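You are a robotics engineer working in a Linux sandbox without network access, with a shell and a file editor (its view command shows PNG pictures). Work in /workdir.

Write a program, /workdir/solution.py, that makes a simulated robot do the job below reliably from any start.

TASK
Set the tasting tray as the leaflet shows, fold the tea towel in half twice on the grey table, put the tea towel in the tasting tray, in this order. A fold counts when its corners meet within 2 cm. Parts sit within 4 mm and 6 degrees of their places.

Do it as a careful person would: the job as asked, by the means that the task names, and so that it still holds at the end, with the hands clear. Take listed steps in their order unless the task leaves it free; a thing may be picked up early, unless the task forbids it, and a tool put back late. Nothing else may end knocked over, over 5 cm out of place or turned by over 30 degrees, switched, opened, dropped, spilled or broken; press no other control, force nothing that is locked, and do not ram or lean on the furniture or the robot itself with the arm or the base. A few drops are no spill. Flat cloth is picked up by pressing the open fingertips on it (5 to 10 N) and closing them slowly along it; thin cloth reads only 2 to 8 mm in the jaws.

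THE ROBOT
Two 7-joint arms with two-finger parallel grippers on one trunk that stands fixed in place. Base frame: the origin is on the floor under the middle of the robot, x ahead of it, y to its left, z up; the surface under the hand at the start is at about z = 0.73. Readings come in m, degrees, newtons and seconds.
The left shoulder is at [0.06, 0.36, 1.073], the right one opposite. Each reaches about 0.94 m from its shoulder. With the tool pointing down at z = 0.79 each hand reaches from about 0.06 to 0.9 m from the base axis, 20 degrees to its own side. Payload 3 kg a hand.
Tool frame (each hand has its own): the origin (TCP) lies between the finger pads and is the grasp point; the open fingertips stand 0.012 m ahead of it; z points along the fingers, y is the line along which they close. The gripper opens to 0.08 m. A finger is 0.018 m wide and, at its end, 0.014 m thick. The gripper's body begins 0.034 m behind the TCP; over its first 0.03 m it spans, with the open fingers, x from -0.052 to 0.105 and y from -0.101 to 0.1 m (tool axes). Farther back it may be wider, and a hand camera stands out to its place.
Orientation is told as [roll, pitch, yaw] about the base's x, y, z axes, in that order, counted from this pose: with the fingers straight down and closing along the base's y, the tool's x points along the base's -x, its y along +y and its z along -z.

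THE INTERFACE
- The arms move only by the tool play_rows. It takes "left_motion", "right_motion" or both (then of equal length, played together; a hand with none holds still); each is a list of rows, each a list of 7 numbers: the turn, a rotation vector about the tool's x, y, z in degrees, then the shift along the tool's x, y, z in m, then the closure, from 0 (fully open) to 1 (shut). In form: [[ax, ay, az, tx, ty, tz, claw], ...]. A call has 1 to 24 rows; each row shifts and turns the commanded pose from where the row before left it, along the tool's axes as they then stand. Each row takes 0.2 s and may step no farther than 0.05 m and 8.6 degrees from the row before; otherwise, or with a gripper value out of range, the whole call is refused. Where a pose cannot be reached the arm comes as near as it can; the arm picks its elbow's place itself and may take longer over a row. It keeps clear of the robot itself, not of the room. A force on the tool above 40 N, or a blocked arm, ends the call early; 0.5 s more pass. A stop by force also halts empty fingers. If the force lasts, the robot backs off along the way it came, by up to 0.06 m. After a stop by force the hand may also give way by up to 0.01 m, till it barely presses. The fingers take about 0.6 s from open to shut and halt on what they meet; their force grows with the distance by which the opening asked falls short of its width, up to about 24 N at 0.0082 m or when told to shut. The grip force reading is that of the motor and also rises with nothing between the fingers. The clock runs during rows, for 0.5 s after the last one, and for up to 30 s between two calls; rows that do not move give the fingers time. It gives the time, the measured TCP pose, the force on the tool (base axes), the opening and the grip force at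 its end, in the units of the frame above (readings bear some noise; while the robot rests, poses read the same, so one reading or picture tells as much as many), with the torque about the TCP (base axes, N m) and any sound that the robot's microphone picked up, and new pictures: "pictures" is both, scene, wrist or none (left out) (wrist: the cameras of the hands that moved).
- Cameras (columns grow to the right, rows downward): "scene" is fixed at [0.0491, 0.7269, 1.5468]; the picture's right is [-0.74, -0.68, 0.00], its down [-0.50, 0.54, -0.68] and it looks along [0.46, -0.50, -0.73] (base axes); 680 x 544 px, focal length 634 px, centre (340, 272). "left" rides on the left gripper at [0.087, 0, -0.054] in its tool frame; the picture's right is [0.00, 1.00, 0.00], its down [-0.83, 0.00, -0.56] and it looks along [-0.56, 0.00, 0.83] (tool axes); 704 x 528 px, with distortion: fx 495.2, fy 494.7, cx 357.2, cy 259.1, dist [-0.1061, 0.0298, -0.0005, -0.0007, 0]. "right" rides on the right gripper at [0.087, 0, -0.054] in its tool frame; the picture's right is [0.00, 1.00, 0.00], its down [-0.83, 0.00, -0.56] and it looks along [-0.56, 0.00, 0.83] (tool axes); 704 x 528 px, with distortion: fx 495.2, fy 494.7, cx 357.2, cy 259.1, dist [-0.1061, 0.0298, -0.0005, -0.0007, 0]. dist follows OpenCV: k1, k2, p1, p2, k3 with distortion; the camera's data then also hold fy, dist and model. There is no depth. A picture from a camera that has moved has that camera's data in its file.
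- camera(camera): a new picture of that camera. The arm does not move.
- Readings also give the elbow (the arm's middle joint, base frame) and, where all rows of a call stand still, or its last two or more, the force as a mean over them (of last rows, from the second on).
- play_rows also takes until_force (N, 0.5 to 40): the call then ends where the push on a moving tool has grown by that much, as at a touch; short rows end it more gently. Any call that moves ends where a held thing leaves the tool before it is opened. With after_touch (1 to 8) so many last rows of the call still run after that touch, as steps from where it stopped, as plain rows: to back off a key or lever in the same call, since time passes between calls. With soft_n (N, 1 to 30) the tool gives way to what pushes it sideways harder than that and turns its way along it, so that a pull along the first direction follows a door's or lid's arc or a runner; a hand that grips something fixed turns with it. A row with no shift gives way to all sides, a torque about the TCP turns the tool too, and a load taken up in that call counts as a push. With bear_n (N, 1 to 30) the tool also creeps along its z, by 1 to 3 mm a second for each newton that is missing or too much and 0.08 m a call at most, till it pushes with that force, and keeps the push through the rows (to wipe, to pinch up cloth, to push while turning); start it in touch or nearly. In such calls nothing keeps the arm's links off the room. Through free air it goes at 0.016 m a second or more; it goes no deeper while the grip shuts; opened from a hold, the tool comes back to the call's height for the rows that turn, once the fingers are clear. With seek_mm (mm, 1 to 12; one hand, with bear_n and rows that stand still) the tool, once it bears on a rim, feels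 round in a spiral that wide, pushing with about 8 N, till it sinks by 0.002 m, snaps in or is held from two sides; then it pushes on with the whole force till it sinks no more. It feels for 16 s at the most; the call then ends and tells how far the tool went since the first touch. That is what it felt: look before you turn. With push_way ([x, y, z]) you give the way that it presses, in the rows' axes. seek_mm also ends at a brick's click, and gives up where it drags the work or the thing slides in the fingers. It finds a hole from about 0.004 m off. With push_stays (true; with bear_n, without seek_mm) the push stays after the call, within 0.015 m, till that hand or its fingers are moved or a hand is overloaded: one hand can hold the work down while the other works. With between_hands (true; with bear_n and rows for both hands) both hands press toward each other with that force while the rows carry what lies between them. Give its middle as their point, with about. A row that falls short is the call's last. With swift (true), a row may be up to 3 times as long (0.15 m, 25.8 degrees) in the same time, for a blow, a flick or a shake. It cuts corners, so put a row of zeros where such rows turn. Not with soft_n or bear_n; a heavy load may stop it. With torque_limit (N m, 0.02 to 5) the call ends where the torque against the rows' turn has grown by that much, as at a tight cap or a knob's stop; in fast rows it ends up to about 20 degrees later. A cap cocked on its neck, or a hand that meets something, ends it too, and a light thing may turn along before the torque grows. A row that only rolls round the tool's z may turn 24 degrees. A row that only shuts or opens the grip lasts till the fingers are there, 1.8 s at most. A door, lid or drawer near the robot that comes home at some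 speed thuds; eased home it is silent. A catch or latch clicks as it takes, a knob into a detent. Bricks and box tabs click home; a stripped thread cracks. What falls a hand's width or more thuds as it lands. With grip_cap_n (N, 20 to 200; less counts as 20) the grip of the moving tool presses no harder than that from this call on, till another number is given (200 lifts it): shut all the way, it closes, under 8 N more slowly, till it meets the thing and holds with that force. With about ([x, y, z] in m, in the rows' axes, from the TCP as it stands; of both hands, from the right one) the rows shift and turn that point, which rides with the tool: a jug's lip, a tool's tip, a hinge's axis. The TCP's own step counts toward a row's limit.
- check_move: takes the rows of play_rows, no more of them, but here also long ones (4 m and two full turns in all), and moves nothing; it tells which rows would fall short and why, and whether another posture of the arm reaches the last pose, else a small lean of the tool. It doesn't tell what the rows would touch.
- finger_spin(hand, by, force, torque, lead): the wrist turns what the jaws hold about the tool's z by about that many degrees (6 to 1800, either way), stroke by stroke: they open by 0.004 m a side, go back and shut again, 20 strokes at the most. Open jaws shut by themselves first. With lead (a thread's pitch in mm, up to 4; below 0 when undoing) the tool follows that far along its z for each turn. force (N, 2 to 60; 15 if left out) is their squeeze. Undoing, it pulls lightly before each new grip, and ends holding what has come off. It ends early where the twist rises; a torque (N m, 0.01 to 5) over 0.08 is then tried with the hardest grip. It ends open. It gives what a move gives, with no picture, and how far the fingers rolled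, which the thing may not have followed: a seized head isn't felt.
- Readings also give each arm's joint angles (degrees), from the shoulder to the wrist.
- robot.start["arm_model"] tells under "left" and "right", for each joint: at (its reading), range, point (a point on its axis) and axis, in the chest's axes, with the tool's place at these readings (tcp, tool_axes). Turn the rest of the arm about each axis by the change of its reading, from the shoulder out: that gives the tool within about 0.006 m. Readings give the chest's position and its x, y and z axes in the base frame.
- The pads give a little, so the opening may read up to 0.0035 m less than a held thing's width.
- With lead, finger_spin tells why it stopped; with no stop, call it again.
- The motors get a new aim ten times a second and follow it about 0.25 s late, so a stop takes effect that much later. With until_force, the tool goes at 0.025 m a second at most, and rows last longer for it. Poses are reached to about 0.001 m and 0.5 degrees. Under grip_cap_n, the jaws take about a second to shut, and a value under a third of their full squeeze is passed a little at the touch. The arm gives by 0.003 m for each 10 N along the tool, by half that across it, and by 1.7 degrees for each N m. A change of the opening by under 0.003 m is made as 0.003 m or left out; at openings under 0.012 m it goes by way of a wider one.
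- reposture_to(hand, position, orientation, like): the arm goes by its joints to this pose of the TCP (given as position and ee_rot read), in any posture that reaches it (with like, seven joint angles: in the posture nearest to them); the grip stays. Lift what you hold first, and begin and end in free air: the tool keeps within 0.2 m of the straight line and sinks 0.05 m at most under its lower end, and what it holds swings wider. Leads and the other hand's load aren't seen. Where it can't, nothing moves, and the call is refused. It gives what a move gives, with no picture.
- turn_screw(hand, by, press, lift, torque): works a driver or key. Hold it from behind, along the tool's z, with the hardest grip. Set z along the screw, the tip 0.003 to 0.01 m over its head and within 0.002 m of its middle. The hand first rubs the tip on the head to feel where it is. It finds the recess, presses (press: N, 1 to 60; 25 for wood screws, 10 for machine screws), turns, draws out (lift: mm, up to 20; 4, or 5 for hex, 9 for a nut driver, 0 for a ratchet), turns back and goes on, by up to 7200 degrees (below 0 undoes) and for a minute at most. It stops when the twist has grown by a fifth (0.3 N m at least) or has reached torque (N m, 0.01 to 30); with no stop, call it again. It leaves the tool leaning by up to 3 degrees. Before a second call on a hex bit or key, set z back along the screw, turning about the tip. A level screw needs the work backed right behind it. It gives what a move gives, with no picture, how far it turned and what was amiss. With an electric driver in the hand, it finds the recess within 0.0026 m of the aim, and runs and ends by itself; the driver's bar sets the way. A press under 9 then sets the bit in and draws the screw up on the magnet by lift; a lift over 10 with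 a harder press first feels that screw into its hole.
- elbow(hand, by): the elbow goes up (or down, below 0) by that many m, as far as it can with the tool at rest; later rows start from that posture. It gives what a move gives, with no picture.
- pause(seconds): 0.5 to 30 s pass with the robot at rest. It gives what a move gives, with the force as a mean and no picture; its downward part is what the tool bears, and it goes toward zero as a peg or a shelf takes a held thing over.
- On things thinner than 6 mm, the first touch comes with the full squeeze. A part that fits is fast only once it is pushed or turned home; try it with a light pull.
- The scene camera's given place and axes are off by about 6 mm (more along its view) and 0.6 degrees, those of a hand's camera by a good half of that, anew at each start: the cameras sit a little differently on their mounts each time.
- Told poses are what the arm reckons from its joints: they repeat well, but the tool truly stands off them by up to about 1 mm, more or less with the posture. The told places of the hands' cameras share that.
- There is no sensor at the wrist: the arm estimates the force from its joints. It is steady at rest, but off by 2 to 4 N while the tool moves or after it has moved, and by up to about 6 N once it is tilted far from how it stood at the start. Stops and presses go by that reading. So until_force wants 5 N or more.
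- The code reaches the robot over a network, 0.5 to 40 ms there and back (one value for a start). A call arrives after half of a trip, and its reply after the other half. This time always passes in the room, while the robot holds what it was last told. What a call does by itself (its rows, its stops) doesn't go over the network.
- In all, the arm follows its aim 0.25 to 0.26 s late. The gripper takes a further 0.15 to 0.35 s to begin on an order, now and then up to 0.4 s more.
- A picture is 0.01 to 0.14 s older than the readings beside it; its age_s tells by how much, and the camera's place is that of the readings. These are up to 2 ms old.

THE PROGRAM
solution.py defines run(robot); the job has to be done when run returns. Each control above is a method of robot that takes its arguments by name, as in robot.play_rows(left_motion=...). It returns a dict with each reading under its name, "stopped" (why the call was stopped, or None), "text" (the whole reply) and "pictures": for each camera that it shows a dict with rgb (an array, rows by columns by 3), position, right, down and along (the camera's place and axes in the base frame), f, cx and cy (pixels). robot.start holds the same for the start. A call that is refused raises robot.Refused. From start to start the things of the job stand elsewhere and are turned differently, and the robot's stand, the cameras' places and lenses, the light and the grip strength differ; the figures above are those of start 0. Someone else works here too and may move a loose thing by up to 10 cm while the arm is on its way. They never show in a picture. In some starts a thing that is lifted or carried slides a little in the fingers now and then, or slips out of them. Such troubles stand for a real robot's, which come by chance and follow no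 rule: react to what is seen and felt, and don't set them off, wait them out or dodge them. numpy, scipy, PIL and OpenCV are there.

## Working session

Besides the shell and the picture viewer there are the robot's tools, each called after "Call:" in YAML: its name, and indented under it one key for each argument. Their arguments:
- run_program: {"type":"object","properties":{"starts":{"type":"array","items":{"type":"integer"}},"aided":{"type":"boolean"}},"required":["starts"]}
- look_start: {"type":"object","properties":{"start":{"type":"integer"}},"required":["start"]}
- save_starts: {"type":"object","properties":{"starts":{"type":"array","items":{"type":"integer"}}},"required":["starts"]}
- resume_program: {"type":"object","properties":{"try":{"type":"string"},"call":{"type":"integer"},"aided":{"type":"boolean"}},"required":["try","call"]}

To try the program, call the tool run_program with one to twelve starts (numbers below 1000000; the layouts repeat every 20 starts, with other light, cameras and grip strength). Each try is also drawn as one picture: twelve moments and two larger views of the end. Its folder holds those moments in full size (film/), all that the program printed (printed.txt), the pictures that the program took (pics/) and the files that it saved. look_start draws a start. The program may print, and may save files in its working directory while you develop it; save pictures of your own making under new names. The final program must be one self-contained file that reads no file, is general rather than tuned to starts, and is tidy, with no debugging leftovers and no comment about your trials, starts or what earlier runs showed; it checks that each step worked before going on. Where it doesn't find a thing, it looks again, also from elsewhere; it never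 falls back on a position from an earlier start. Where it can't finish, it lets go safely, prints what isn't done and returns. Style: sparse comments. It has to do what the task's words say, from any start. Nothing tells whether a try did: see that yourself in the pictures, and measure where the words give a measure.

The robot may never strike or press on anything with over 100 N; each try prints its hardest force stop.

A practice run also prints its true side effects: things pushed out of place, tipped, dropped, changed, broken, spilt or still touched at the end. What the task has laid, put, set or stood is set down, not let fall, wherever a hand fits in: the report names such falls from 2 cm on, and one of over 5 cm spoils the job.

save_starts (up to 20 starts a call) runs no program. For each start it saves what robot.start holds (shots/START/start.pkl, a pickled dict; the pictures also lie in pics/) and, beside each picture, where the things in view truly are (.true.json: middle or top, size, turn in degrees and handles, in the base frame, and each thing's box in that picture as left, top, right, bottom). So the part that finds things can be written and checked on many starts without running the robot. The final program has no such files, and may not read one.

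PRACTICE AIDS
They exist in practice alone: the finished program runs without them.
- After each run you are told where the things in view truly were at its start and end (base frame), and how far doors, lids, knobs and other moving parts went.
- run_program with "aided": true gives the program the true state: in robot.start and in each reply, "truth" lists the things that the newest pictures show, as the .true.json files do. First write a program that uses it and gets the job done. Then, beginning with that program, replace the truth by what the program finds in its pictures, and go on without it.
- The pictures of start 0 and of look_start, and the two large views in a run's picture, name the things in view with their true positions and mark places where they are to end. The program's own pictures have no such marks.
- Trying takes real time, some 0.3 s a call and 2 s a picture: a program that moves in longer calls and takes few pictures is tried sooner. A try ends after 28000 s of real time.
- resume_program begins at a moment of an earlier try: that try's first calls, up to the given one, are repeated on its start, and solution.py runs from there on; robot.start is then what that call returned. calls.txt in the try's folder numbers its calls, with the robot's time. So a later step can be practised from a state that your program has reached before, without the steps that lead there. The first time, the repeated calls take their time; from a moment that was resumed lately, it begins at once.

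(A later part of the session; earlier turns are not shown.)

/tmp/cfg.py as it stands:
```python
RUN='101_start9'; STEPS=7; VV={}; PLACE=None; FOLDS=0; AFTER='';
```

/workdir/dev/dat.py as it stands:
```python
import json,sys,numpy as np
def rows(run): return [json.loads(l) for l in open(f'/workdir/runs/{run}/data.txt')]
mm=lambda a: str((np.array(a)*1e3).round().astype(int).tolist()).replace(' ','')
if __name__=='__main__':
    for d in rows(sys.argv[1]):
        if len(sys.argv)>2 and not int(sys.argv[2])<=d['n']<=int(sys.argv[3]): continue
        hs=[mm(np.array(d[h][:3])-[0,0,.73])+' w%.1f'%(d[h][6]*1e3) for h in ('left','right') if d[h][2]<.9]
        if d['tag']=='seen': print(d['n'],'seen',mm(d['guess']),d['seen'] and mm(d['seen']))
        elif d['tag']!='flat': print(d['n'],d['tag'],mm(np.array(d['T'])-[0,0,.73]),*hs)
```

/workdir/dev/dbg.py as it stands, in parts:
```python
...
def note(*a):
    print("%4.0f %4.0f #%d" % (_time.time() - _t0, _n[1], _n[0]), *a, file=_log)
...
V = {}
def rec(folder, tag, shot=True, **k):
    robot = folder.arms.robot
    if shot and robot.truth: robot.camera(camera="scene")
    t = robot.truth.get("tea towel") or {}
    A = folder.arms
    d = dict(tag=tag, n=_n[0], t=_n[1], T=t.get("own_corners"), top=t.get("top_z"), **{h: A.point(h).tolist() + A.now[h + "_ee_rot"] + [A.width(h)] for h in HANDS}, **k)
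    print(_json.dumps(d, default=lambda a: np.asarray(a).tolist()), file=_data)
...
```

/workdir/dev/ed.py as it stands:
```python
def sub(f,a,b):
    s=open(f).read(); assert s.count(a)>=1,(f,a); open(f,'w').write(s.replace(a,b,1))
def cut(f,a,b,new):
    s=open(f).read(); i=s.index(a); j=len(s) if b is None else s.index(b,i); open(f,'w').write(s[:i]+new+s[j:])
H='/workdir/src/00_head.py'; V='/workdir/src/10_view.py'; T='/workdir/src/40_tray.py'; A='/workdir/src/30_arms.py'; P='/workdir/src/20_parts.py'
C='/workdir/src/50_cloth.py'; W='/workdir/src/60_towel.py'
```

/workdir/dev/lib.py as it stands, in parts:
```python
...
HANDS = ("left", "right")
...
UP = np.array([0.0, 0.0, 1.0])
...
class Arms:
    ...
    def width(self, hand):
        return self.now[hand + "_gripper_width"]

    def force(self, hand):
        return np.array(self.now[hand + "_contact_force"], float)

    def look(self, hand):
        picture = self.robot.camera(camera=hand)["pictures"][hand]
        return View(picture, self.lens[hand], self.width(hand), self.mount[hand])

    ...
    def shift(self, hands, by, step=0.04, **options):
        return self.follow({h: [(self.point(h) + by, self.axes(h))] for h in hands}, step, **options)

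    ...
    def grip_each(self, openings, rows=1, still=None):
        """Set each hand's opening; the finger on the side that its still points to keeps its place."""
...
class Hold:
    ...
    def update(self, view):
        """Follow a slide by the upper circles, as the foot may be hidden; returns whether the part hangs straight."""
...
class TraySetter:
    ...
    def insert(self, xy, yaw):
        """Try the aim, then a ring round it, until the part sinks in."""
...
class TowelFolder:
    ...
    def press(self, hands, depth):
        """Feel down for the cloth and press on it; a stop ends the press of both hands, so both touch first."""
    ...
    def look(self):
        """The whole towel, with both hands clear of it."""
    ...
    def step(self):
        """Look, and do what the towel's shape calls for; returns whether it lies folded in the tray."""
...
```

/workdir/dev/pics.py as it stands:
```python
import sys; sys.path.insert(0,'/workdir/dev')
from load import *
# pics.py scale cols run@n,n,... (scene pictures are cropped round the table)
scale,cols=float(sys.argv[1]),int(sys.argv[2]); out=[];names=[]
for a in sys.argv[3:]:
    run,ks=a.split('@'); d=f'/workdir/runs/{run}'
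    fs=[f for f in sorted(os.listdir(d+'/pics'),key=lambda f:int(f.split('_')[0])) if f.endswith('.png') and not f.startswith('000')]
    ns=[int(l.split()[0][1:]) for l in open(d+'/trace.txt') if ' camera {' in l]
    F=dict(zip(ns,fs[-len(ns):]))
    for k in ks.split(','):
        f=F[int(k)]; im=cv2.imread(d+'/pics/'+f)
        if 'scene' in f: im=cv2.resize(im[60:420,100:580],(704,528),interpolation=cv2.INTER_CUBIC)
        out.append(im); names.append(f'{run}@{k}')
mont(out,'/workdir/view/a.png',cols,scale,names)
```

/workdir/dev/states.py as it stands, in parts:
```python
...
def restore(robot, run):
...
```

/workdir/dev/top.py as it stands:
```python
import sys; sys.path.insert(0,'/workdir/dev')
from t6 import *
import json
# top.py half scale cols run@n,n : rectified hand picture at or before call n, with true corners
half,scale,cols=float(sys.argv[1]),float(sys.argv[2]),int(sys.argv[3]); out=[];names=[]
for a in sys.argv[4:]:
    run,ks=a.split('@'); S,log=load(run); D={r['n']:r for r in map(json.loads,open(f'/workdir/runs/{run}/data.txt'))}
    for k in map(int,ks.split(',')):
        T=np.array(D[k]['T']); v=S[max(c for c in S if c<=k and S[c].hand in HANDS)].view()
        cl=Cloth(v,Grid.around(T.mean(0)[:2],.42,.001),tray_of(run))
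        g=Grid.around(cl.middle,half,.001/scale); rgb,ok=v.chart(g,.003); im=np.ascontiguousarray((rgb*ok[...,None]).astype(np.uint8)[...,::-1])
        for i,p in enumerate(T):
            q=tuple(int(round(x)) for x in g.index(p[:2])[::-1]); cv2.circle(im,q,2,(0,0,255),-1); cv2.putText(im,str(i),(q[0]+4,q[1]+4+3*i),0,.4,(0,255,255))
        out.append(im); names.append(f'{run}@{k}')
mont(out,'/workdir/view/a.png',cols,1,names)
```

```bash
cd /workdir; cut -c6-200 runs/113_start9/log.txt | grep -v press
```

```text
 366 #4 LOOK 0 area 0.1216 True [293. 419. 243. 442.] [504. 509.] rag 23 T[[586,-155,1],[356,-154,12],[314,280,1],[608,280,2]] o0.92 S513/513
 384 #13   pulled {2: array([17.,  0.]), 3: array([-43.,  -0.])} [array([11.8,  1.3, 14.3]), array([-5.6,  2. , 12. ])]
 392 #17 LOOK 0 area 0.1275 True [293. 441. 284. 438.] [531. 521.] rag 10 T[[611,-158,1],[327,-155,12],[314,280,1],[607,279,1]] o0.97 S529/529
 407 #26   pulled {2: array([3., 0.]), 3: array([-15.,  -0.])} [array([ 9.3,  0.4, 12.7]), array([-4.3,  0. , 12.5])]
 415 #30 LOOK 0 area 0.1298 True [293. 445. 291. 436.] [532. 525.] rag 5 T[[608,-163,1],[319,-152,13],[314,280,1],[607,279,1]] o0.98 S532/532
 444 #45 LOOK 0 area 0.1300 True [292. 445. 293. 440.] [533. 527.] rag 4 T[[607,-165,1],[315,-155,12],[314,280,1],[607,277,1]] o0.98 S533/533
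 460 #54   pulled {1: array([-24.,   8.]), 3: array([-30.,  -1.])} [array([ 4.8,  0. , 10.9]), array([ 5.3,  0.9, 11.8])]
 473 #59 LOOK 0 area 0.1303 True [293. 448. 291. 440.] [530. 534.] rag 5 T[[580,-160,1],[290,-152,13],[290,283,1],[584,284,1]] o0.99 S529/529
 492 #68   pinched [0.0022, 0.0022]
 517 #82 LOOK 1 area 0.0656 True [222. 298. 220. 294.] [370. 370.] rag 8 T[[305,217,2],[309,-73,1],[312,-77,3],[309,217,5]] o0.50 S294/294
 538 #91   pinched [0.0056, 0.0036]
 561 #105 LOOK 2 area 0.0330 True [138. 223. 166. 225.] [273. 267.] rag 11 T[[312,-67,8],[333,-74,5],[331,-71,1],[332,-73,7]] o0.26 S22/22
 578 #111    slid [1.2 2.4 6.3]
```

```bash
cd /workdir && python3 dev/dat.py 113_start9 80 120; grep -A3 "#82" runs/113_start9/log.txt; python3 dev/pics.py 0.7 3 113_start9@59,82,92,95,105,116
```

```text
82 look [[305,217,2],[309,-73,1],[312,-77,3],[309,217,5]]
92 held [[308,192,4],[308,-40,1],[310,-41,3],[308,183,4]] [515,75,31] w5.6 [316,71,32] w3.6
95 hung [[413,-47,50],[417,-50,71],[426,-47,70],[410,-53,70]]
99 laid [[312,-66,8],[334,-74,5],[331,-71,1],[332,-73,7]] [441,131,40] w5.6 [441,-68,40] w3.4
105 look [[312,-67,8],[333,-74,5],[331,-71,1],[332,-73,7]]
116 look [[428,-16,8],[421,-37,5],[423,-35,1],[422,-36,7]]
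 154  517 #82 LOOK 1 area 0.0656 True [222. 298. 220. 294.] [370. 370.] rag 8 T[[305,217,2],[309,-73,1],[312,-77,3],[309,217,5]] o0.50 S294/294
 170  531 #88    press [(15.6, 7), (16.3, 10)]
 188  538 #91   pinched [0.0056, 0.0036]
 242  561 #105 LOOK 2 area 0.0330 True [138. 223. 166. 225.] [273. 267.] rag 11 T[[312,-67,8],[333,-74,5],[331,-71,1],[332,-73,7]] o0.26 S22/22
```

View /workdir/view/a.png

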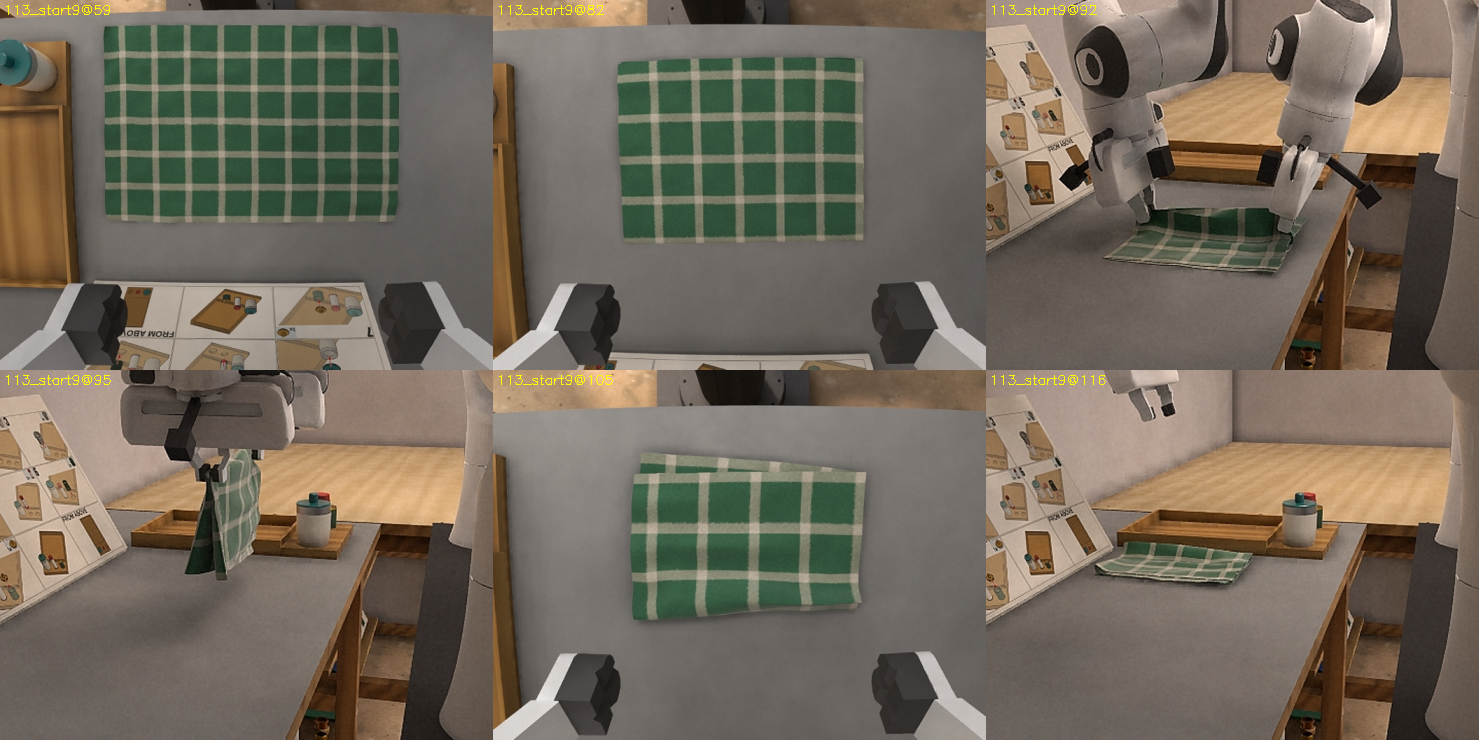

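```bash
cd /workdir
grep -h -B1 "pinched" runs/09[56]_start13/log.txt runs/08[7]_start13/log.txt | cut -c6-100; sed -n '/#306/,/#329/p' runs/101_start1/log.txt | cut -c6-100
cat > dev/xw.py <<'E'
def run(robot):
    b = restore(robot, RUN)
    f = TowelFolder(b); A = b.arms
    V.update(dict(fold1=(.045,.007,.007,55), fold2=(.08,.007,.016,50), rag=.022, depth=.004), **VV)
    f.place, f.folds = f.flat_place - [.02, 0], FOLDS
    def bite(depth, still):
        f.press(HANDS, V["depth"]); A.look("right"); note("torque", A.now["right_torque"], A.now["left_torque"])
        if V.get("stages"):
            A.grip_each(dict.fromkeys(HANDS, .04)); A.look("right"); rec(f, "half"); note("half", A.force("right"), A.now["right_torque"])
        A.grip_each(dict.fromkeys(HANDS, .018)); A.look("right"); rec(f, "18"); note("18", A.force("right"), A.now["right_torque"])
        A.grip_each(dict.fromkeys(HANDS, 0.0)); A.look("right"); note("shut", A.force("right"), [A.width(h) for h in HANDS])
        A.shift(HANDS, .02 * UP, .005); A.look("right")
        note("  pinched", [A.width(h) for h in HANDS])
    f.bite = bite
    f.step(); f.fold = f.line_up = f.open_out = lambda *a: None; f.step()
E
./rx dev/xw.py "RUN='101_start9'; FOLDS=1; VV={}"
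```

```text
 425 #10    press [(14.1, 7), (14.4, 10)]
 434 #13   pinched [0.0026, 0.0026]

 474 #33    press [(15.7, 9), (16.7, 10)]
 484 #36   pinched [0.0037, 0.0044]

 548 #66    press [(15.6, 10)]
 554 #69   pinched [0.0037]
 457 #306 LOOK 1 area 0.0657 True [222. 299. 222. 297.] [372. 370.] rag 8 T[[353,-147,1],[353,1
 472 #312    press [(16.2, 10), (16.3, 7)]
 479 #315   pinched [0.004, 0.0051]
 484 #319    lean 0 10
 484 #319    lean 55 55
 488 #320    lean 55 55
 488 #320    lean 55 55
 488 #320    lean 55 55
 491 #321    lean 44.0 44
 491 #321    lean 31.9 32
 503 #329 LOOK 2 area 0.0335 True [146. 225. 150. 225.] [271. 268.] rag 6 T[[378,-101,2],[378,-
```

Call:
resume_program:
  try: "113_start9"
  call: 345
  aided: true

```text
start 9: the program ran to its end; ended at 572 s after 32 calls; force stops 0; side effects: none; picture: runs/114_start9/film.png
truly, at the start (base frame, m): tasting cup middle [0.57, -0.104, 0.763], turned 75.0 degrees; infuser basket middle [0.368, -0.138, 0.757], turned -12.0 degrees; cup lid middle [0.446, 0.068, 0.743], turned 147.0 degrees; sand timer middle [0.343, -0.036, 0.772], turned -84.0 degrees; leaf caddy middle [0.499, -0.022, 0.753], turned -93.0 degrees; caddy lid middle [0.552, 0.068, 0.742], turned -178.0 degrees; tea towel middle [0.487, 0.257, 0.752], its own corners [[0.349, 0.224, 0.731], [0.447, 0.19, 0.731], [0.59, 0.345, 0.731], [0.565, 0.367, 0.731]], 20% lying open; grey table top [0.58, 0.015, 0.73], turned -90.0 degrees; tasting tray top [0.543, -0.315, 0.736], turned -90.0 degrees; tasting tray middle [0.495, -0.315, 0.744], turned -90.0 degrees; tasting tray leaflet middle [0.774, 0.026, 0.863], turned -91.0 degrees
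truly, at the end (base frame, m): tasting cup middle [0.358, -0.249, 0.769], turned 75.0 degrees; infuser basket middle [0.358, -0.249, 0.787], turned 38.0 degrees; cup lid middle [0.359, -0.248, 0.821], turned 158.0 degrees; sand timer middle [0.358, -0.323, 0.778], turned -131.0 degrees; leaf caddy middle [0.357, -0.387, 0.759], turned -142.0 degrees; caddy lid middle [0.357, -0.386, 0.787], turned 152.0 degrees; tea towel middle [0.396, 0.033, 0.735], its own corners [[0.312, -0.067, 0.738], [0.334, -0.075, 0.735], [0.332, -0.073, 0.731], [0.332, -0.074, 0.737]], 26% lying open; grey table top [0.58, 0.015, 0.73], turned -90.0 degrees; tasting tray top [0.543, -0.315, 0.736], turned -90.0 degrees; tasting tray leaflet middle [0.774, 0.026, 0.863], turned -91.0 degrees; tasting tray middle [0.495, -0.315, 0.744], turned -90.0 degrees
```

```bash
cd /workdir; cut -c6-200 runs/114_start9/log.txt; python3 dev/dat.py 114_start9; cat dev/pics.py; ls runs/114_start9/pics | head -40
```

```text
 524 #4 LOOK 1 area 0.0657 True [222. 299. 220. 295.] [369. 370.] rag 7 T[[305,218,3],[306,-73,1],[310,-78,3],[309,216,5]] o0.50 S296/296
 539 #10    press [(15.7, 10), (16.3, 8)]
 539 #11 torque [-0.13, 0.07, 0.16] [-0.11, 0.12, 0.03]
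 542 #14 18 [ 0.6 -0.7 11.6] [-0.24, 0.21, 0.35]
 547 #16 shut [ 0.2 -2.2 11.3] [0.0042, 0.0039]
 549 #18   pinched [0.0039, 0.0039]
 572 #32 LOOK 2 area 0.0347 True [147. 219. 166. 223.] [272. 269.] rag 10 T[[312,-67,8],[334,-75,5],[332,-73,1],[332,-74,7]] o0.26 S24/23
4 look [[305,218,3],[306,-73,1],[310,-78,3],[309,216,5]]
14 18 [[308,191,4],[305,-43,1],[308,-46,3],[309,187,5]] [512,71,16] w17.9 [315,72,16] w17.9
19 held [[309,194,4],[306,-39,1],[308,-41,3],[308,185,4]] [512,72,33] w3.9 [315,72,32] w3.9
22 hung [[411,-49,51],[418,-49,73],[427,-52,70],[404,-53,71]]
26 laid [[312,-67,8],[334,-75,5],[332,-73,1],[332,-74,7]] [442,129,41] w3.9 [441,-68,40] w3.6
32 look [[312,-67,8],[334,-75,5],[332,-73,1],[332,-74,7]]
import sys; sys.path.insert(0,'/workdir/dev')
from load import *
# pics.py scale cols run@n,n,... (scene pictures are cropped round the table)
scale,cols=float(sys.argv[1]),int(sys.argv[2]); out=[];names=[]
for a in sys.argv[3:]:
    run,ks=a.split('@'); d=f'/workdir/runs/{run}'
    fs=[f for f in sorted(os.listdir(d+'/pics'),key=lambda f:int(f.split('_')[0])) if f.endswith('.png') and not f.startswith('000')]
    ns=[int(l.split()[0][1:]) for l in open(d+'/trace.txt') if ' camera {' in l]
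    F=dict(zip(ns,fs[-len(ns):]))
    for k in ks.split(','):
        f=F[int(k)]; im=cv2.imread(d+'/pics/'+f)
        if 'scene' in f: im=cv2.resize(im[60:420,100:580],(704,528),interpolation=cv2.INTER_CUBIC)
        out.append(im); names.append(f'{run}@{k}')
mont(out,'/workdir/view/a.png',cols,scale,names)
392_left.json
392_left.png
393_left.json
393_left.png
394_right.json
394_right.png
396_left.json
396_left.png
404_right.json
404_right.png
406_right.json
406_right.png
407_scene.json
407_scene.png
409_right.json
409_right.png
411_right.json
411_right.png
412_scene.json
412_scene.png
415_scene.json
415_scene.png
419_scene.json
419_scene.png
425_left.json
425_left.png
```

```bash
cd /workdir && python3 dev/pics.py 0.75 3 114_start9@11,13,16,18,22,32
```

```text
(no output)
```

View /workdir/view/a.png

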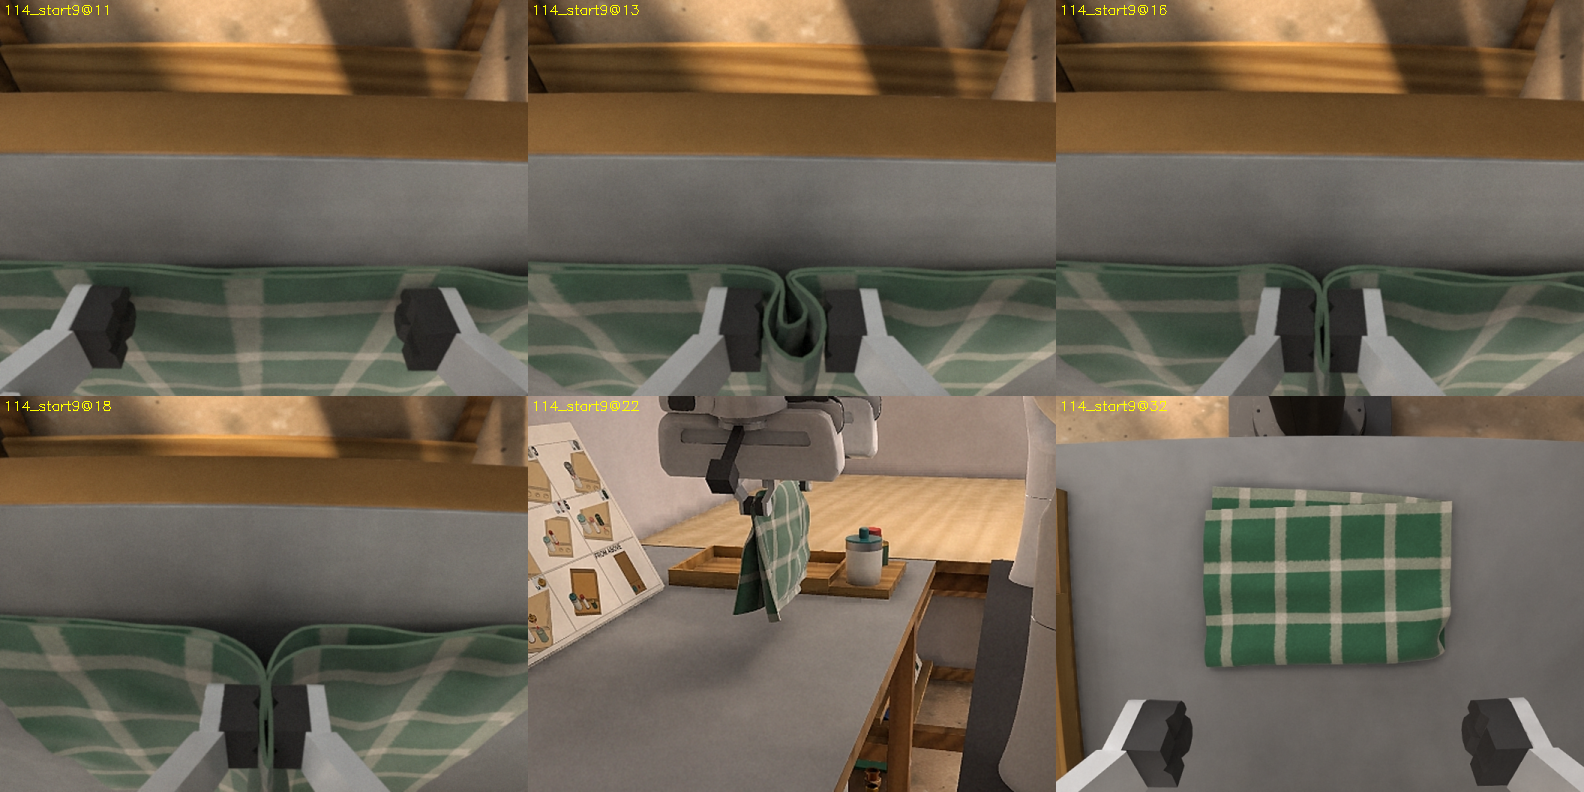

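```bash
cd /workdir && ./rx dev/xw.py "RUN='101_start9'; FOLDS=1; VV=dict(depth=.0075)"; cat > v2 <<'E'
#!/bin/bash
# v2 RUN: log + ridge pictures of an xw.py trial
cd /workdir; cut -c6-170 runs/$1/log.txt | tail -n +2; python3 dev/dat.py $1 | cut -c1-70
python3 - $1 <<'P'
import sys,cv2,glob,numpy as np
fs=sorted(glob.glob(f'/workdir/runs/{sys.argv[1]}/pics/*_right.png'))[1:]
cv2.imwrite('/workdir/view/a.png',np.hstack([cv2.imread(f)[280:528,180:530] for f in fs[-3:]]))
P
E
chmod +x v2
```

```text
(no output)
```

Call:
resume_program:
  try: "113_start9"
  call: 345
  aided: true

```text
start 9: the program ran to its end; ended at 567 s after 32 calls; force stops 0; side effects: none; picture: runs/115_start9/film.png
truly, at the start (base frame, m): tasting cup middle [0.57, -0.104, 0.763], turned 75.0 degrees; infuser basket middle [0.368, -0.138, 0.757], turned -12.0 degrees; cup lid middle [0.446, 0.068, 0.743], turned 147.0 degrees; sand timer middle [0.343, -0.036, 0.772], turned -84.0 degrees; leaf caddy middle [0.499, -0.022, 0.753], turned -93.0 degrees; caddy lid middle [0.552, 0.068, 0.742], turned -178.0 degrees; tea towel middle [0.487, 0.257, 0.752], its own corners [[0.349, 0.224, 0.731], [0.447, 0.19, 0.731], [0.59, 0.345, 0.731], [0.565, 0.367, 0.731]], 20% lying open; grey table top [0.58, 0.015, 0.73], turned -90.0 degrees; tasting tray top [0.543, -0.315, 0.736], turned -90.0 degrees; tasting tray middle [0.495, -0.315, 0.744], turned -90.0 degrees; tasting tray leaflet middle [0.774, 0.026, 0.863], turned -91.0 degrees
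truly, at the end (base frame, m): tasting cup middle [0.358, -0.249, 0.769], turned 75.0 degrees; infuser basket middle [0.358, -0.249, 0.787], turned 38.0 degrees; cup lid middle [0.359, -0.248, 0.821], turned 158.0 degrees; sand timer middle [0.358, -0.323, 0.778], turned -131.0 degrees; leaf caddy middle [0.357, -0.387, 0.759], turned -142.0 degrees; caddy lid middle [0.357, -0.386, 0.787], turned 152.0 degrees; tea towel middle [0.397, 0.034, 0.735], its own corners [[0.312, -0.065, 0.737], [0.338, -0.074, 0.735], [0.335, -0.074, 0.731], [0.332, -0.073, 0.736]], 26% lying open; grey table top [0.58, 0.015, 0.73], turned -90.0 degrees; tasting tray top [0.543, -0.315, 0.736], turned -90.0 degrees; tasting tray leaflet middle [0.774, 0.026, 0.863], turned -91.0 degrees; tasting tray middle [0.495, -0.315, 0.744], turned -90.0 degrees
```

```bash
cd /workdir; ./v2 115_start9
```

```text
 539 #10    press [(15.6, 15), (16.1, 16)]
 539 #11 torque [-0.27, 0.27, 0.21] [-0.22, 0.04, 0.18]
 541 #14 18 [-0.5  0.9  2.6] [-0.27, 0.21, 0.26]
 542 #16 shut [-0.7  0.9  3.9] [0.0031, 0.0036]
 544 #18   pinched [0.0031, 0.0036]
 567 #32 LOOK 2 area 0.0353 True [150. 224. 169. 224.] [276. 273.] rag 11 T[[312,-65,7],[338,-74,5],[335,-74,1],[332,-73,6]] o0.26 S28/28
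4 look [[305,218,3],[306,-73,1],[310,-78,3],[309,216,5]]
14 18 [[309,193,4],[306,-42,1],[309,-46,4],[311,188,5]] [515,71,16] w1
19 held [[311,194,4],[308,-39,1],[310,-42,3],[312,187,4]] [515,71,35] 
22 hung [[414,-47,51],[418,-49,74],[426,-52,72],[414,-52,69]]
26 laid [[312,-65,7],[338,-74,5],[335,-74,1],[332,-73,6]] [442,132,40]
32 look [[312,-65,7],[338,-74,5],[335,-74,1],[332,-73,6]]
```

View /workdir/view/a.png

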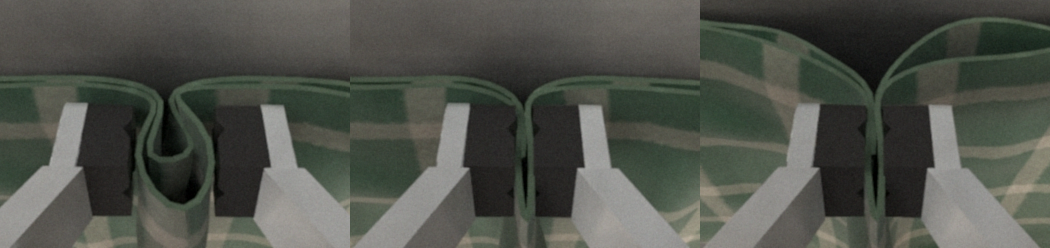

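```bash
cd /workdir && cut -c1-260 runs/115_start9/trace.txt | sed -n 12,12p | cut -c1-400; grep -n "#12 " runs/115_start9/trace.txt | cut -c200-520; python3 - <<'E'
import sys; sys.path.insert(0,'dev')
from ed import *
sub('dev/xw.py',"    f.step(); f.fold","    if V.get('short'):\n        def stop(*a): raise StopIteration\n        f.draw = stop\n        try: f.step()\n        except StopIteration: return\n    f.step(); f.fold")
sub('dev/xw.py',"depth=.004), **VV","depth=.004, short=1), **VV")
sub('dev/xw.py','''        f.press(HANDS, V["depth"]); A.look("right"); note''','''        if V.get("off"): A.shift(HANDS, np.array([0, V["off"], 0]))
        f.press(HANDS, V["depth"]); A.look("right"); note''')
sub('dev/xw.py','''        A.grip_each(dict.fromkeys(HANDS, .018)); A.look''','''        note("stop?", A.grip_each(dict.fromkeys(HANDS, .018), V.get("rows", 1))); A.look''')
E
./rx dev/xw.py "RUN='101_start9'; FOLDS=1; VV=dict(fold2=(.072,.007,.016,50))"
```

```text
#12 541.2 play_rows L[1 [0. 0. 0.] c0.78] p[0.5148 0.0711 0.746 ] r[ -0.1 -13.3 180. ] f[ 0.2 -0.4  0.3] w0.0168 g0 R[1 [0. 0. 0.] c0.78] p[0.3147 0.0717 0.7468] r[  0.1 -13.3  -0.1] f[-0.5  0.9  2.6] w0.0171 g0 {} stopped in row 1 (right hand): the held thing
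2.6] w0.0171 g0 {} stopped in row 1 (right hand): the held thing left the tool; the commanded pose is now the measured one
```

Call:
resume_program:
  try: "113_start9"
  call: 345
  aided: true

```text
start 9: the program ran to its end; ended at 554 s after 22 calls; force stops 0; side effects: tea towel is still touched; picture: runs/116_start9/film.png
truly, at the start (base frame, m): tasting cup middle [0.57, -0.104, 0.763], turned 75.0 degrees; infuser basket middle [0.368, -0.138, 0.757], turned -12.0 degrees; cup lid middle [0.446, 0.068, 0.743], turned 147.0 degrees; sand timer middle [0.343, -0.036, 0.772], turned -84.0 degrees; leaf caddy middle [0.499, -0.022, 0.753], turned -93.0 degrees; caddy lid middle [0.552, 0.068, 0.742], turned -178.0 degrees; tea towel middle [0.487, 0.257, 0.752], its own corners [[0.349, 0.224, 0.731], [0.447, 0.19, 0.731], [0.59, 0.345, 0.731], [0.565, 0.367, 0.731]], 20% lying open; grey table top [0.58, 0.015, 0.73], turned -90.0 degrees; tasting tray top [0.543, -0.315, 0.736], turned -90.0 degrees; tasting tray middle [0.495, -0.315, 0.744], turned -90.0 degrees; tasting tray leaflet middle [0.774, 0.026, 0.863], turned -91.0 degrees
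truly, at the end (base frame, m): tasting cup middle [0.358, -0.249, 0.769], turned 75.0 degrees; infuser basket middle [0.358, -0.249, 0.787], turned 38.0 degrees; cup lid middle [0.359, -0.248, 0.821], turned 158.0 degrees; sand timer middle [0.358, -0.323, 0.778], turned -131.0 degrees; leaf caddy middle [0.357, -0.387, 0.759], turned -142.0 degrees; tea towel middle [0.412, 0.053, 0.864], its own corners [[0.402, -0.05, 0.783], [0.411, -0.047, 0.8], [0.421, -0.052, 0.799], [0.405, -0.051, 0.801]], 7% lying open; grey table top [0.58, 0.015, 0.73], turned -90.0 degrees; tasting tray middle [0.495, -0.315, 0.744], turned -90.0 degrees; tasting tray leaflet middle [0.774, 0.026, 0.863], turned -91.0 degrees
```

```bash
cd /workdir; ./v2 116_start9
```

```text
 539 #10    press [(15.7, 7), (16.7, 8)]
 539 #11 torque [-0.16, 0.11, 0.15] [-0.29, 0.17, 0.18]
 542 #12 stop? None
 542 #14 18 [ 1.6 -0.3 10.1] [-0.28, 0.15, 0.25]
 547 #16 shut [ 1.7 -1.3 10.8] [0.0039, 0.0039]
 549 #18   pinched [0.0039, 0.0039]
4 look [[305,218,3],[306,-73,1],[310,-78,3],[309,216,5]]
14 18 [[309,196,4],[306,-45,1],[308,-48,3],[310,191,4]] [514,70,16] w1
19 held [[311,195,5],[306,-41,1],[308,-43,3],[311,186,5]] [513,71,32] 
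22 hung [[402,-50,53],[411,-47,70],[421,-52,69],[405,-51,71]]
```

View /workdir/view/a.png

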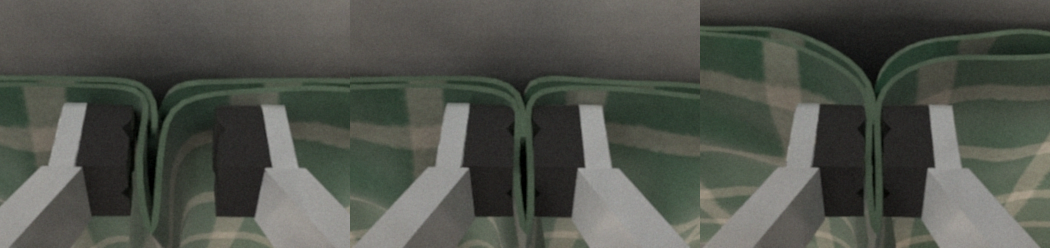

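```bash
cd /workdir && python3 dev/dat.py 101_start1 300 330 | cut -c1-110; python3 dev/dat.py 096_start13 28 52 | cut -c1-110; python3 - <<'E'
import sys; sys.path.insert(0,'dev')
from ed import *
sub('dev/xw.py',"def stop(*a): raise StopIteration","def stop(*a): A.look('right'); raise StopIteration")
sub('v2',"[280:528,180:530] for f in fs[-3:]","[200:528,180:530] for f in fs[-4:]")
E
./rx dev/xw.py "RUN='101_start9'; FOLDS=1; VV=dict(fold2=(.08,.001,.016,50), depth=.005)"
```

```text
300 laid [[353,-147,1],[353,150,1],[354,149,3],[359,-143,3]] [563,149,40] w2.1 [563,-134,40] w2.3
306 look [[353,-147,1],[353,150,1],[354,149,3],[359,-143,3]]
316 held [[353,-116,1],[354,116,1],[354,116,3],[358,-112,3]] [560,2,32] w4.0 [360,1,32] w5.1
319 hung [[466,-104,64],[456,-101,66],[453,-102,67],[467,-97,70]]
323 laid [[378,-101,2],[377,-98,4],[381,-101,6],[382,-97,1]] [491,108,40] w3.6 [491,-92,40] w4.6
329 look [[378,-101,2],[378,-98,5],[383,-101,6],[383,-96,1]]
37 held [[409,145,6],[409,-83,3],[406,-83,1],[409,145,3]] [615,29,32] w3.7 [417,30,33] w4.4
40 hung [[504,-78,71],[535,-72,79],[529,-77,73],[507,-75,66]]
44 laid [[431,-77,9],[436,-75,2],[433,-78,4],[423,-71,8]] [544,132,40] w3.3 [544,-68,40] w4.4
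50 look [[432,-78,9],[436,-75,2],[433,-77,4],[423,-71,8]]
```

Call:
resume_program:
  try: "113_start9"
  call: 345
  aided: true

```text
start 9: the program ran to its end; ended at 551 s after 23 calls; force stops 0; side effects: tea towel is still touched; picture: runs/117_start9/film.png
truly, at the start (base frame, m): tasting cup middle [0.57, -0.104, 0.763], turned 75.0 degrees; infuser basket middle [0.368, -0.138, 0.757], turned -12.0 degrees; cup lid middle [0.446, 0.068, 0.743], turned 147.0 degrees; sand timer middle [0.343, -0.036, 0.772], turned -84.0 degrees; leaf caddy middle [0.499, -0.022, 0.753], turned -93.0 degrees; caddy lid middle [0.552, 0.068, 0.742], turned -178.0 degrees; tea towel middle [0.487, 0.257, 0.752], its own corners [[0.349, 0.224, 0.731], [0.447, 0.19, 0.731], [0.59, 0.345, 0.731], [0.565, 0.367, 0.731]], 20% lying open; grey table top [0.58, 0.015, 0.73], turned -90.0 degrees; tasting tray top [0.543, -0.315, 0.736], turned -90.0 degrees; tasting tray middle [0.495, -0.315, 0.744], turned -90.0 degrees; tasting tray leaflet middle [0.774, 0.026, 0.863], turned -91.0 degrees
truly, at the end (base frame, m): tasting cup middle [0.358, -0.249, 0.769], turned 75.0 degrees; infuser basket middle [0.358, -0.249, 0.787], turned 38.0 degrees; cup lid middle [0.359, -0.248, 0.821], turned 158.0 degrees; sand timer middle [0.358, -0.323, 0.778], turned -131.0 degrees; leaf caddy middle [0.357, -0.387, 0.759], turned -142.0 degrees; tea towel middle [0.412, 0.057, 0.864], its own corners [[0.401, -0.043, 0.782], [0.409, -0.042, 0.804], [0.419, -0.048, 0.803], [0.404, -0.05, 0.8]], 7% lying open; grey table top [0.58, 0.015, 0.73], turned -90.0 degrees; tasting tray middle [0.495, -0.315, 0.744], turned -90.0 degrees; tasting tray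 leaflet middle [0.774, 0.026, 0.863], turned -91.0 degrees
```

```bash
cd /workdir; ./v2 117_start9
```

```text
 539 #10    press [(15.5, 9), (15.2, 12)]
 539 #11 torque [-0.26, 0.11, 0.21] [-0.31, 0.11, 0.18]
 542 #12 stop? None
 542 #14 18 [ 0.4 -0.3 12.8] [-0.12, 0.33, 0.27]
 544 #16 shut [ 2.7 -0.7 12.9] [0.0034, 0.0031]
 545 #18   pinched [0.0034, 0.0031]
4 look [[305,218,3],[306,-73,1],[310,-78,3],[309,216,5]]
14 18 [[307,188,3],[304,-42,1],[307,-46,4],[310,186,4]] [514,71,16] w1
19 held [[307,188,3],[304,-37,1],[306,-41,3],[309,186,4]] [512,71,31] 
22 hung [[401,-43,52],[408,-42,74],[419,-48,73],[403,-50,70]]
```

View /workdir/view/a.png

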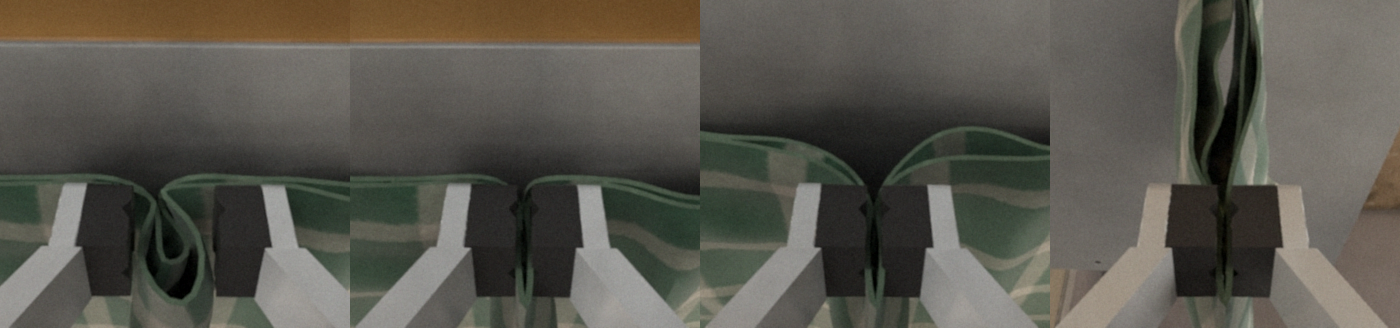

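```bash
cd /workdir && python3 - <<'P'
import sys,cv2,glob,numpy as np
rows=[]
for run in ('114_start9','117_start9'):
    fs=sorted(glob.glob(f'/workdir/runs/{run}/pics/*_right.png'))[1:]
    fs=fs[1:4]
    rows.append(np.hstack([cv2.resize(np.clip(cv2.imread(f)[340:528,285:435].astype(float)*2.2,0,255).astype(np.uint8),None,fx=3,fy=3,interpolation=cv2.INTER_CUBIC) for f in fs]))
cv2.imwrite('/workdir/view/a.png',np.vstack(rows))
P
```

```text
(no output)
```

View /workdir/view/a.png

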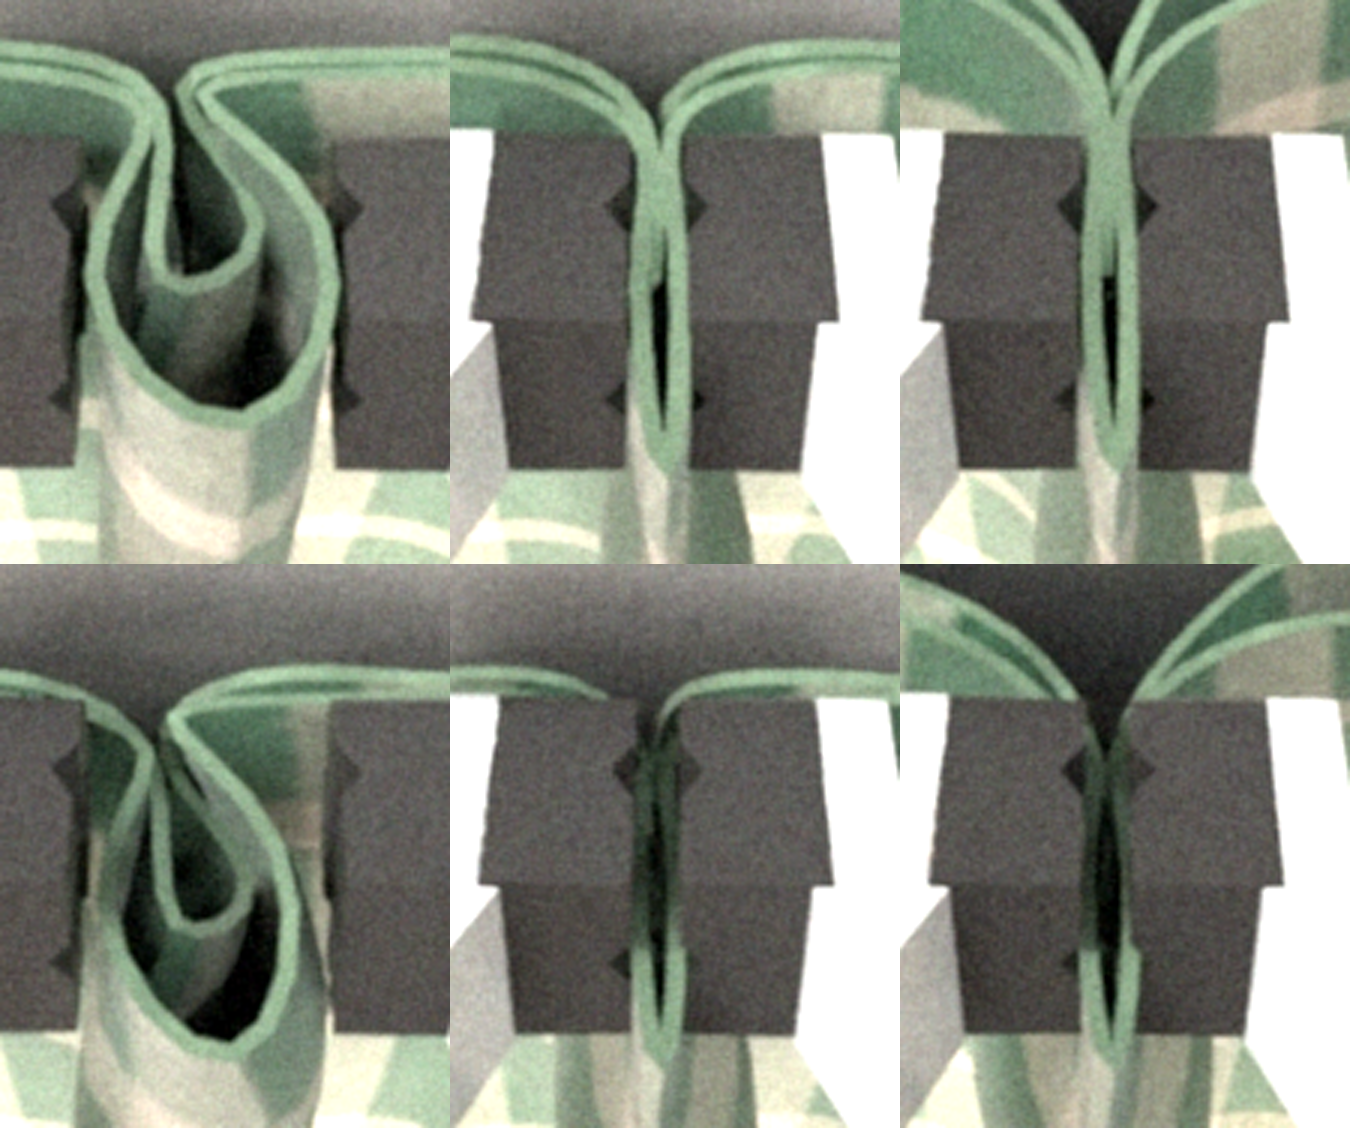

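```bash
cd /workdir && python3 dev/top.py .26 1.5 2 113_start9@59,82
```

```text
(no output)
```

View /workdir/view/a.png

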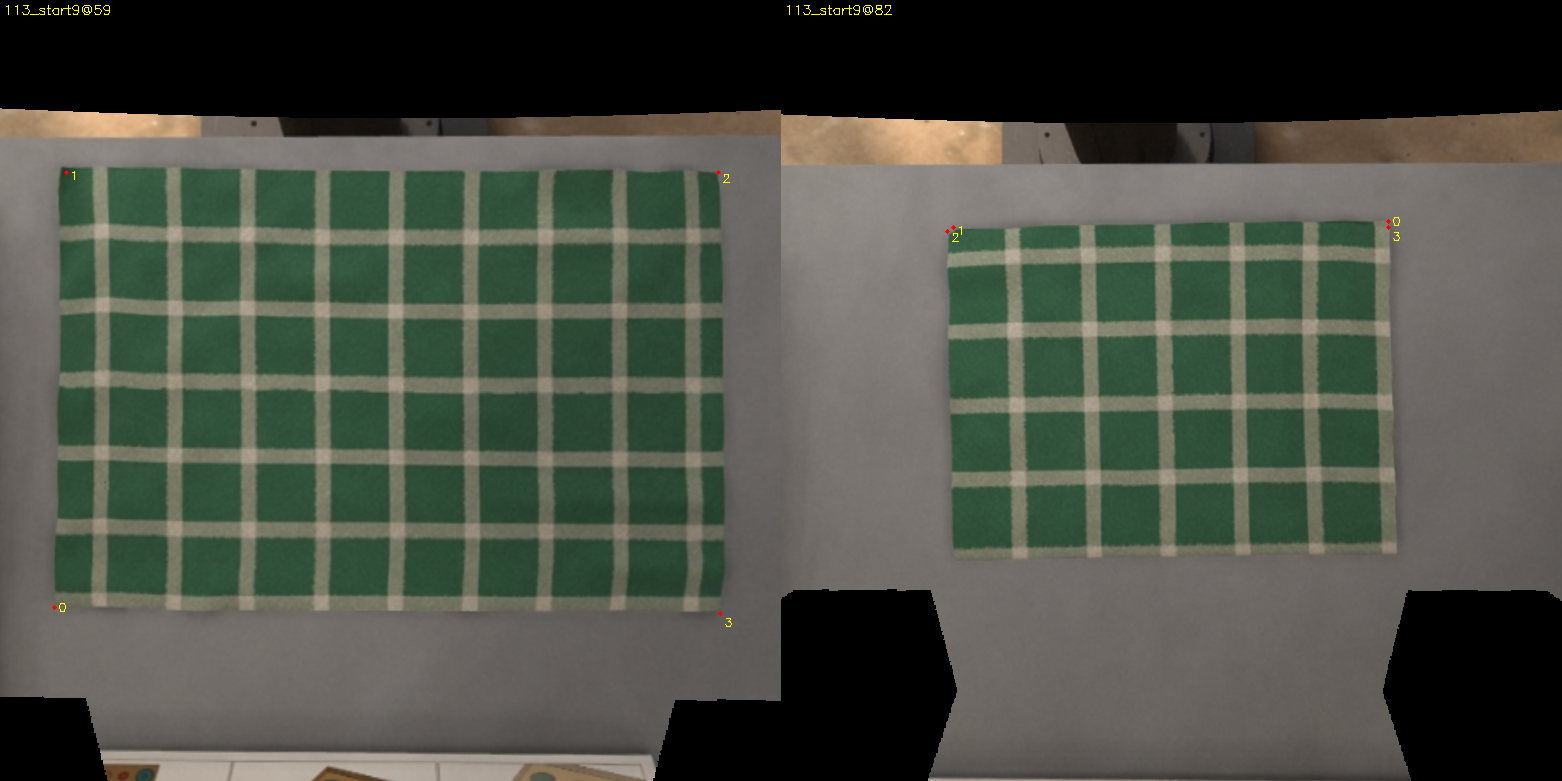

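```bash
cd /workdir
./rx dev/xw.py "RUN='101_start9'; FOLDS=1; VV=dict(fold2=(.058,.005,.016,50), depth=.005)"
```

```text
(no output)
```

Call:
resume_program:
  try: "113_start9"
  call: 345
  aided: true

```text
start 9: the program ran to its end; ended at 550 s after 23 calls; force stops 0; side effects: tea towel is still touched; picture: runs/118_start9/film.png
truly, at the start (base frame, m): tasting cup middle [0.57, -0.104, 0.763], turned 75.0 degrees; infuser basket middle [0.368, -0.138, 0.757], turned -12.0 degrees; cup lid middle [0.446, 0.068, 0.743], turned 147.0 degrees; sand timer middle [0.343, -0.036, 0.772], turned -84.0 degrees; leaf caddy middle [0.499, -0.022, 0.753], turned -93.0 degrees; caddy lid middle [0.552, 0.068, 0.742], turned -178.0 degrees; tea towel middle [0.487, 0.257, 0.752], its own corners [[0.349, 0.224, 0.731], [0.447, 0.19, 0.731], [0.59, 0.345, 0.731], [0.565, 0.367, 0.731]], 20% lying open; grey table top [0.58, 0.015, 0.73], turned -90.0 degrees; tasting tray top [0.543, -0.315, 0.736], turned -90.0 degrees; tasting tray middle [0.495, -0.315, 0.744], turned -90.0 degrees; tasting tray leaflet middle [0.774, 0.026, 0.863], turned -91.0 degrees
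truly, at the end (base frame, m): tasting cup middle [0.358, -0.249, 0.769], turned 75.0 degrees; infuser basket middle [0.358, -0.249, 0.787], turned 38.0 degrees; cup lid middle [0.359, -0.248, 0.821], turned 158.0 degrees; sand timer middle [0.358, -0.323, 0.778], turned -131.0 degrees; leaf caddy middle [0.357, -0.387, 0.759], turned -142.0 degrees; tea towel middle [0.415, 0.055, 0.857], its own corners [[0.415, -0.044, 0.781], [0.423, -0.044, 0.79], [0.426, -0.053, 0.793], [0.41, -0.052, 0.799]], 8% lying open; grey table top [0.58, 0.015, 0.73], turned -90.0 degrees; tasting tray middle [0.495, -0.315, 0.744], turned -90.0 degrees; tasting tray leaflet middle [0.774, 0.026, 0.863], turned -91.0 degrees
```

```bash
cd /workdir; ./v2 118_start9
```

```text
 539 #10    press [(15.6, 9), (16.2, 9)]
 539 #11 torque [-0.18, 0.31, 0.17] [-0.21, 0.08, 0.11]
 541 #12 stop? None
 541 #14 18 [-0.2  0.1 14. ] [-0.36, 0.27, 0.24]
 543 #16 shut [ 1.3  1.4 13.4] [0.0034, 0.0025]
 544 #18   pinched [0.0034, 0.0025]
4 look [[305,218,3],[306,-73,1],[310,-78,3],[309,216,5]]
14 18 [[308,200,3],[307,-54,1],[309,-57,3],[311,198,5]] [515,71,16] w1
19 held [[308,192,4],[306,-54,1],[308,-57,2],[310,187,4]] [514,71,31] 
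22 hung [[415,-44,51],[423,-44,60],[425,-53,63],[410,-52,69]]
```

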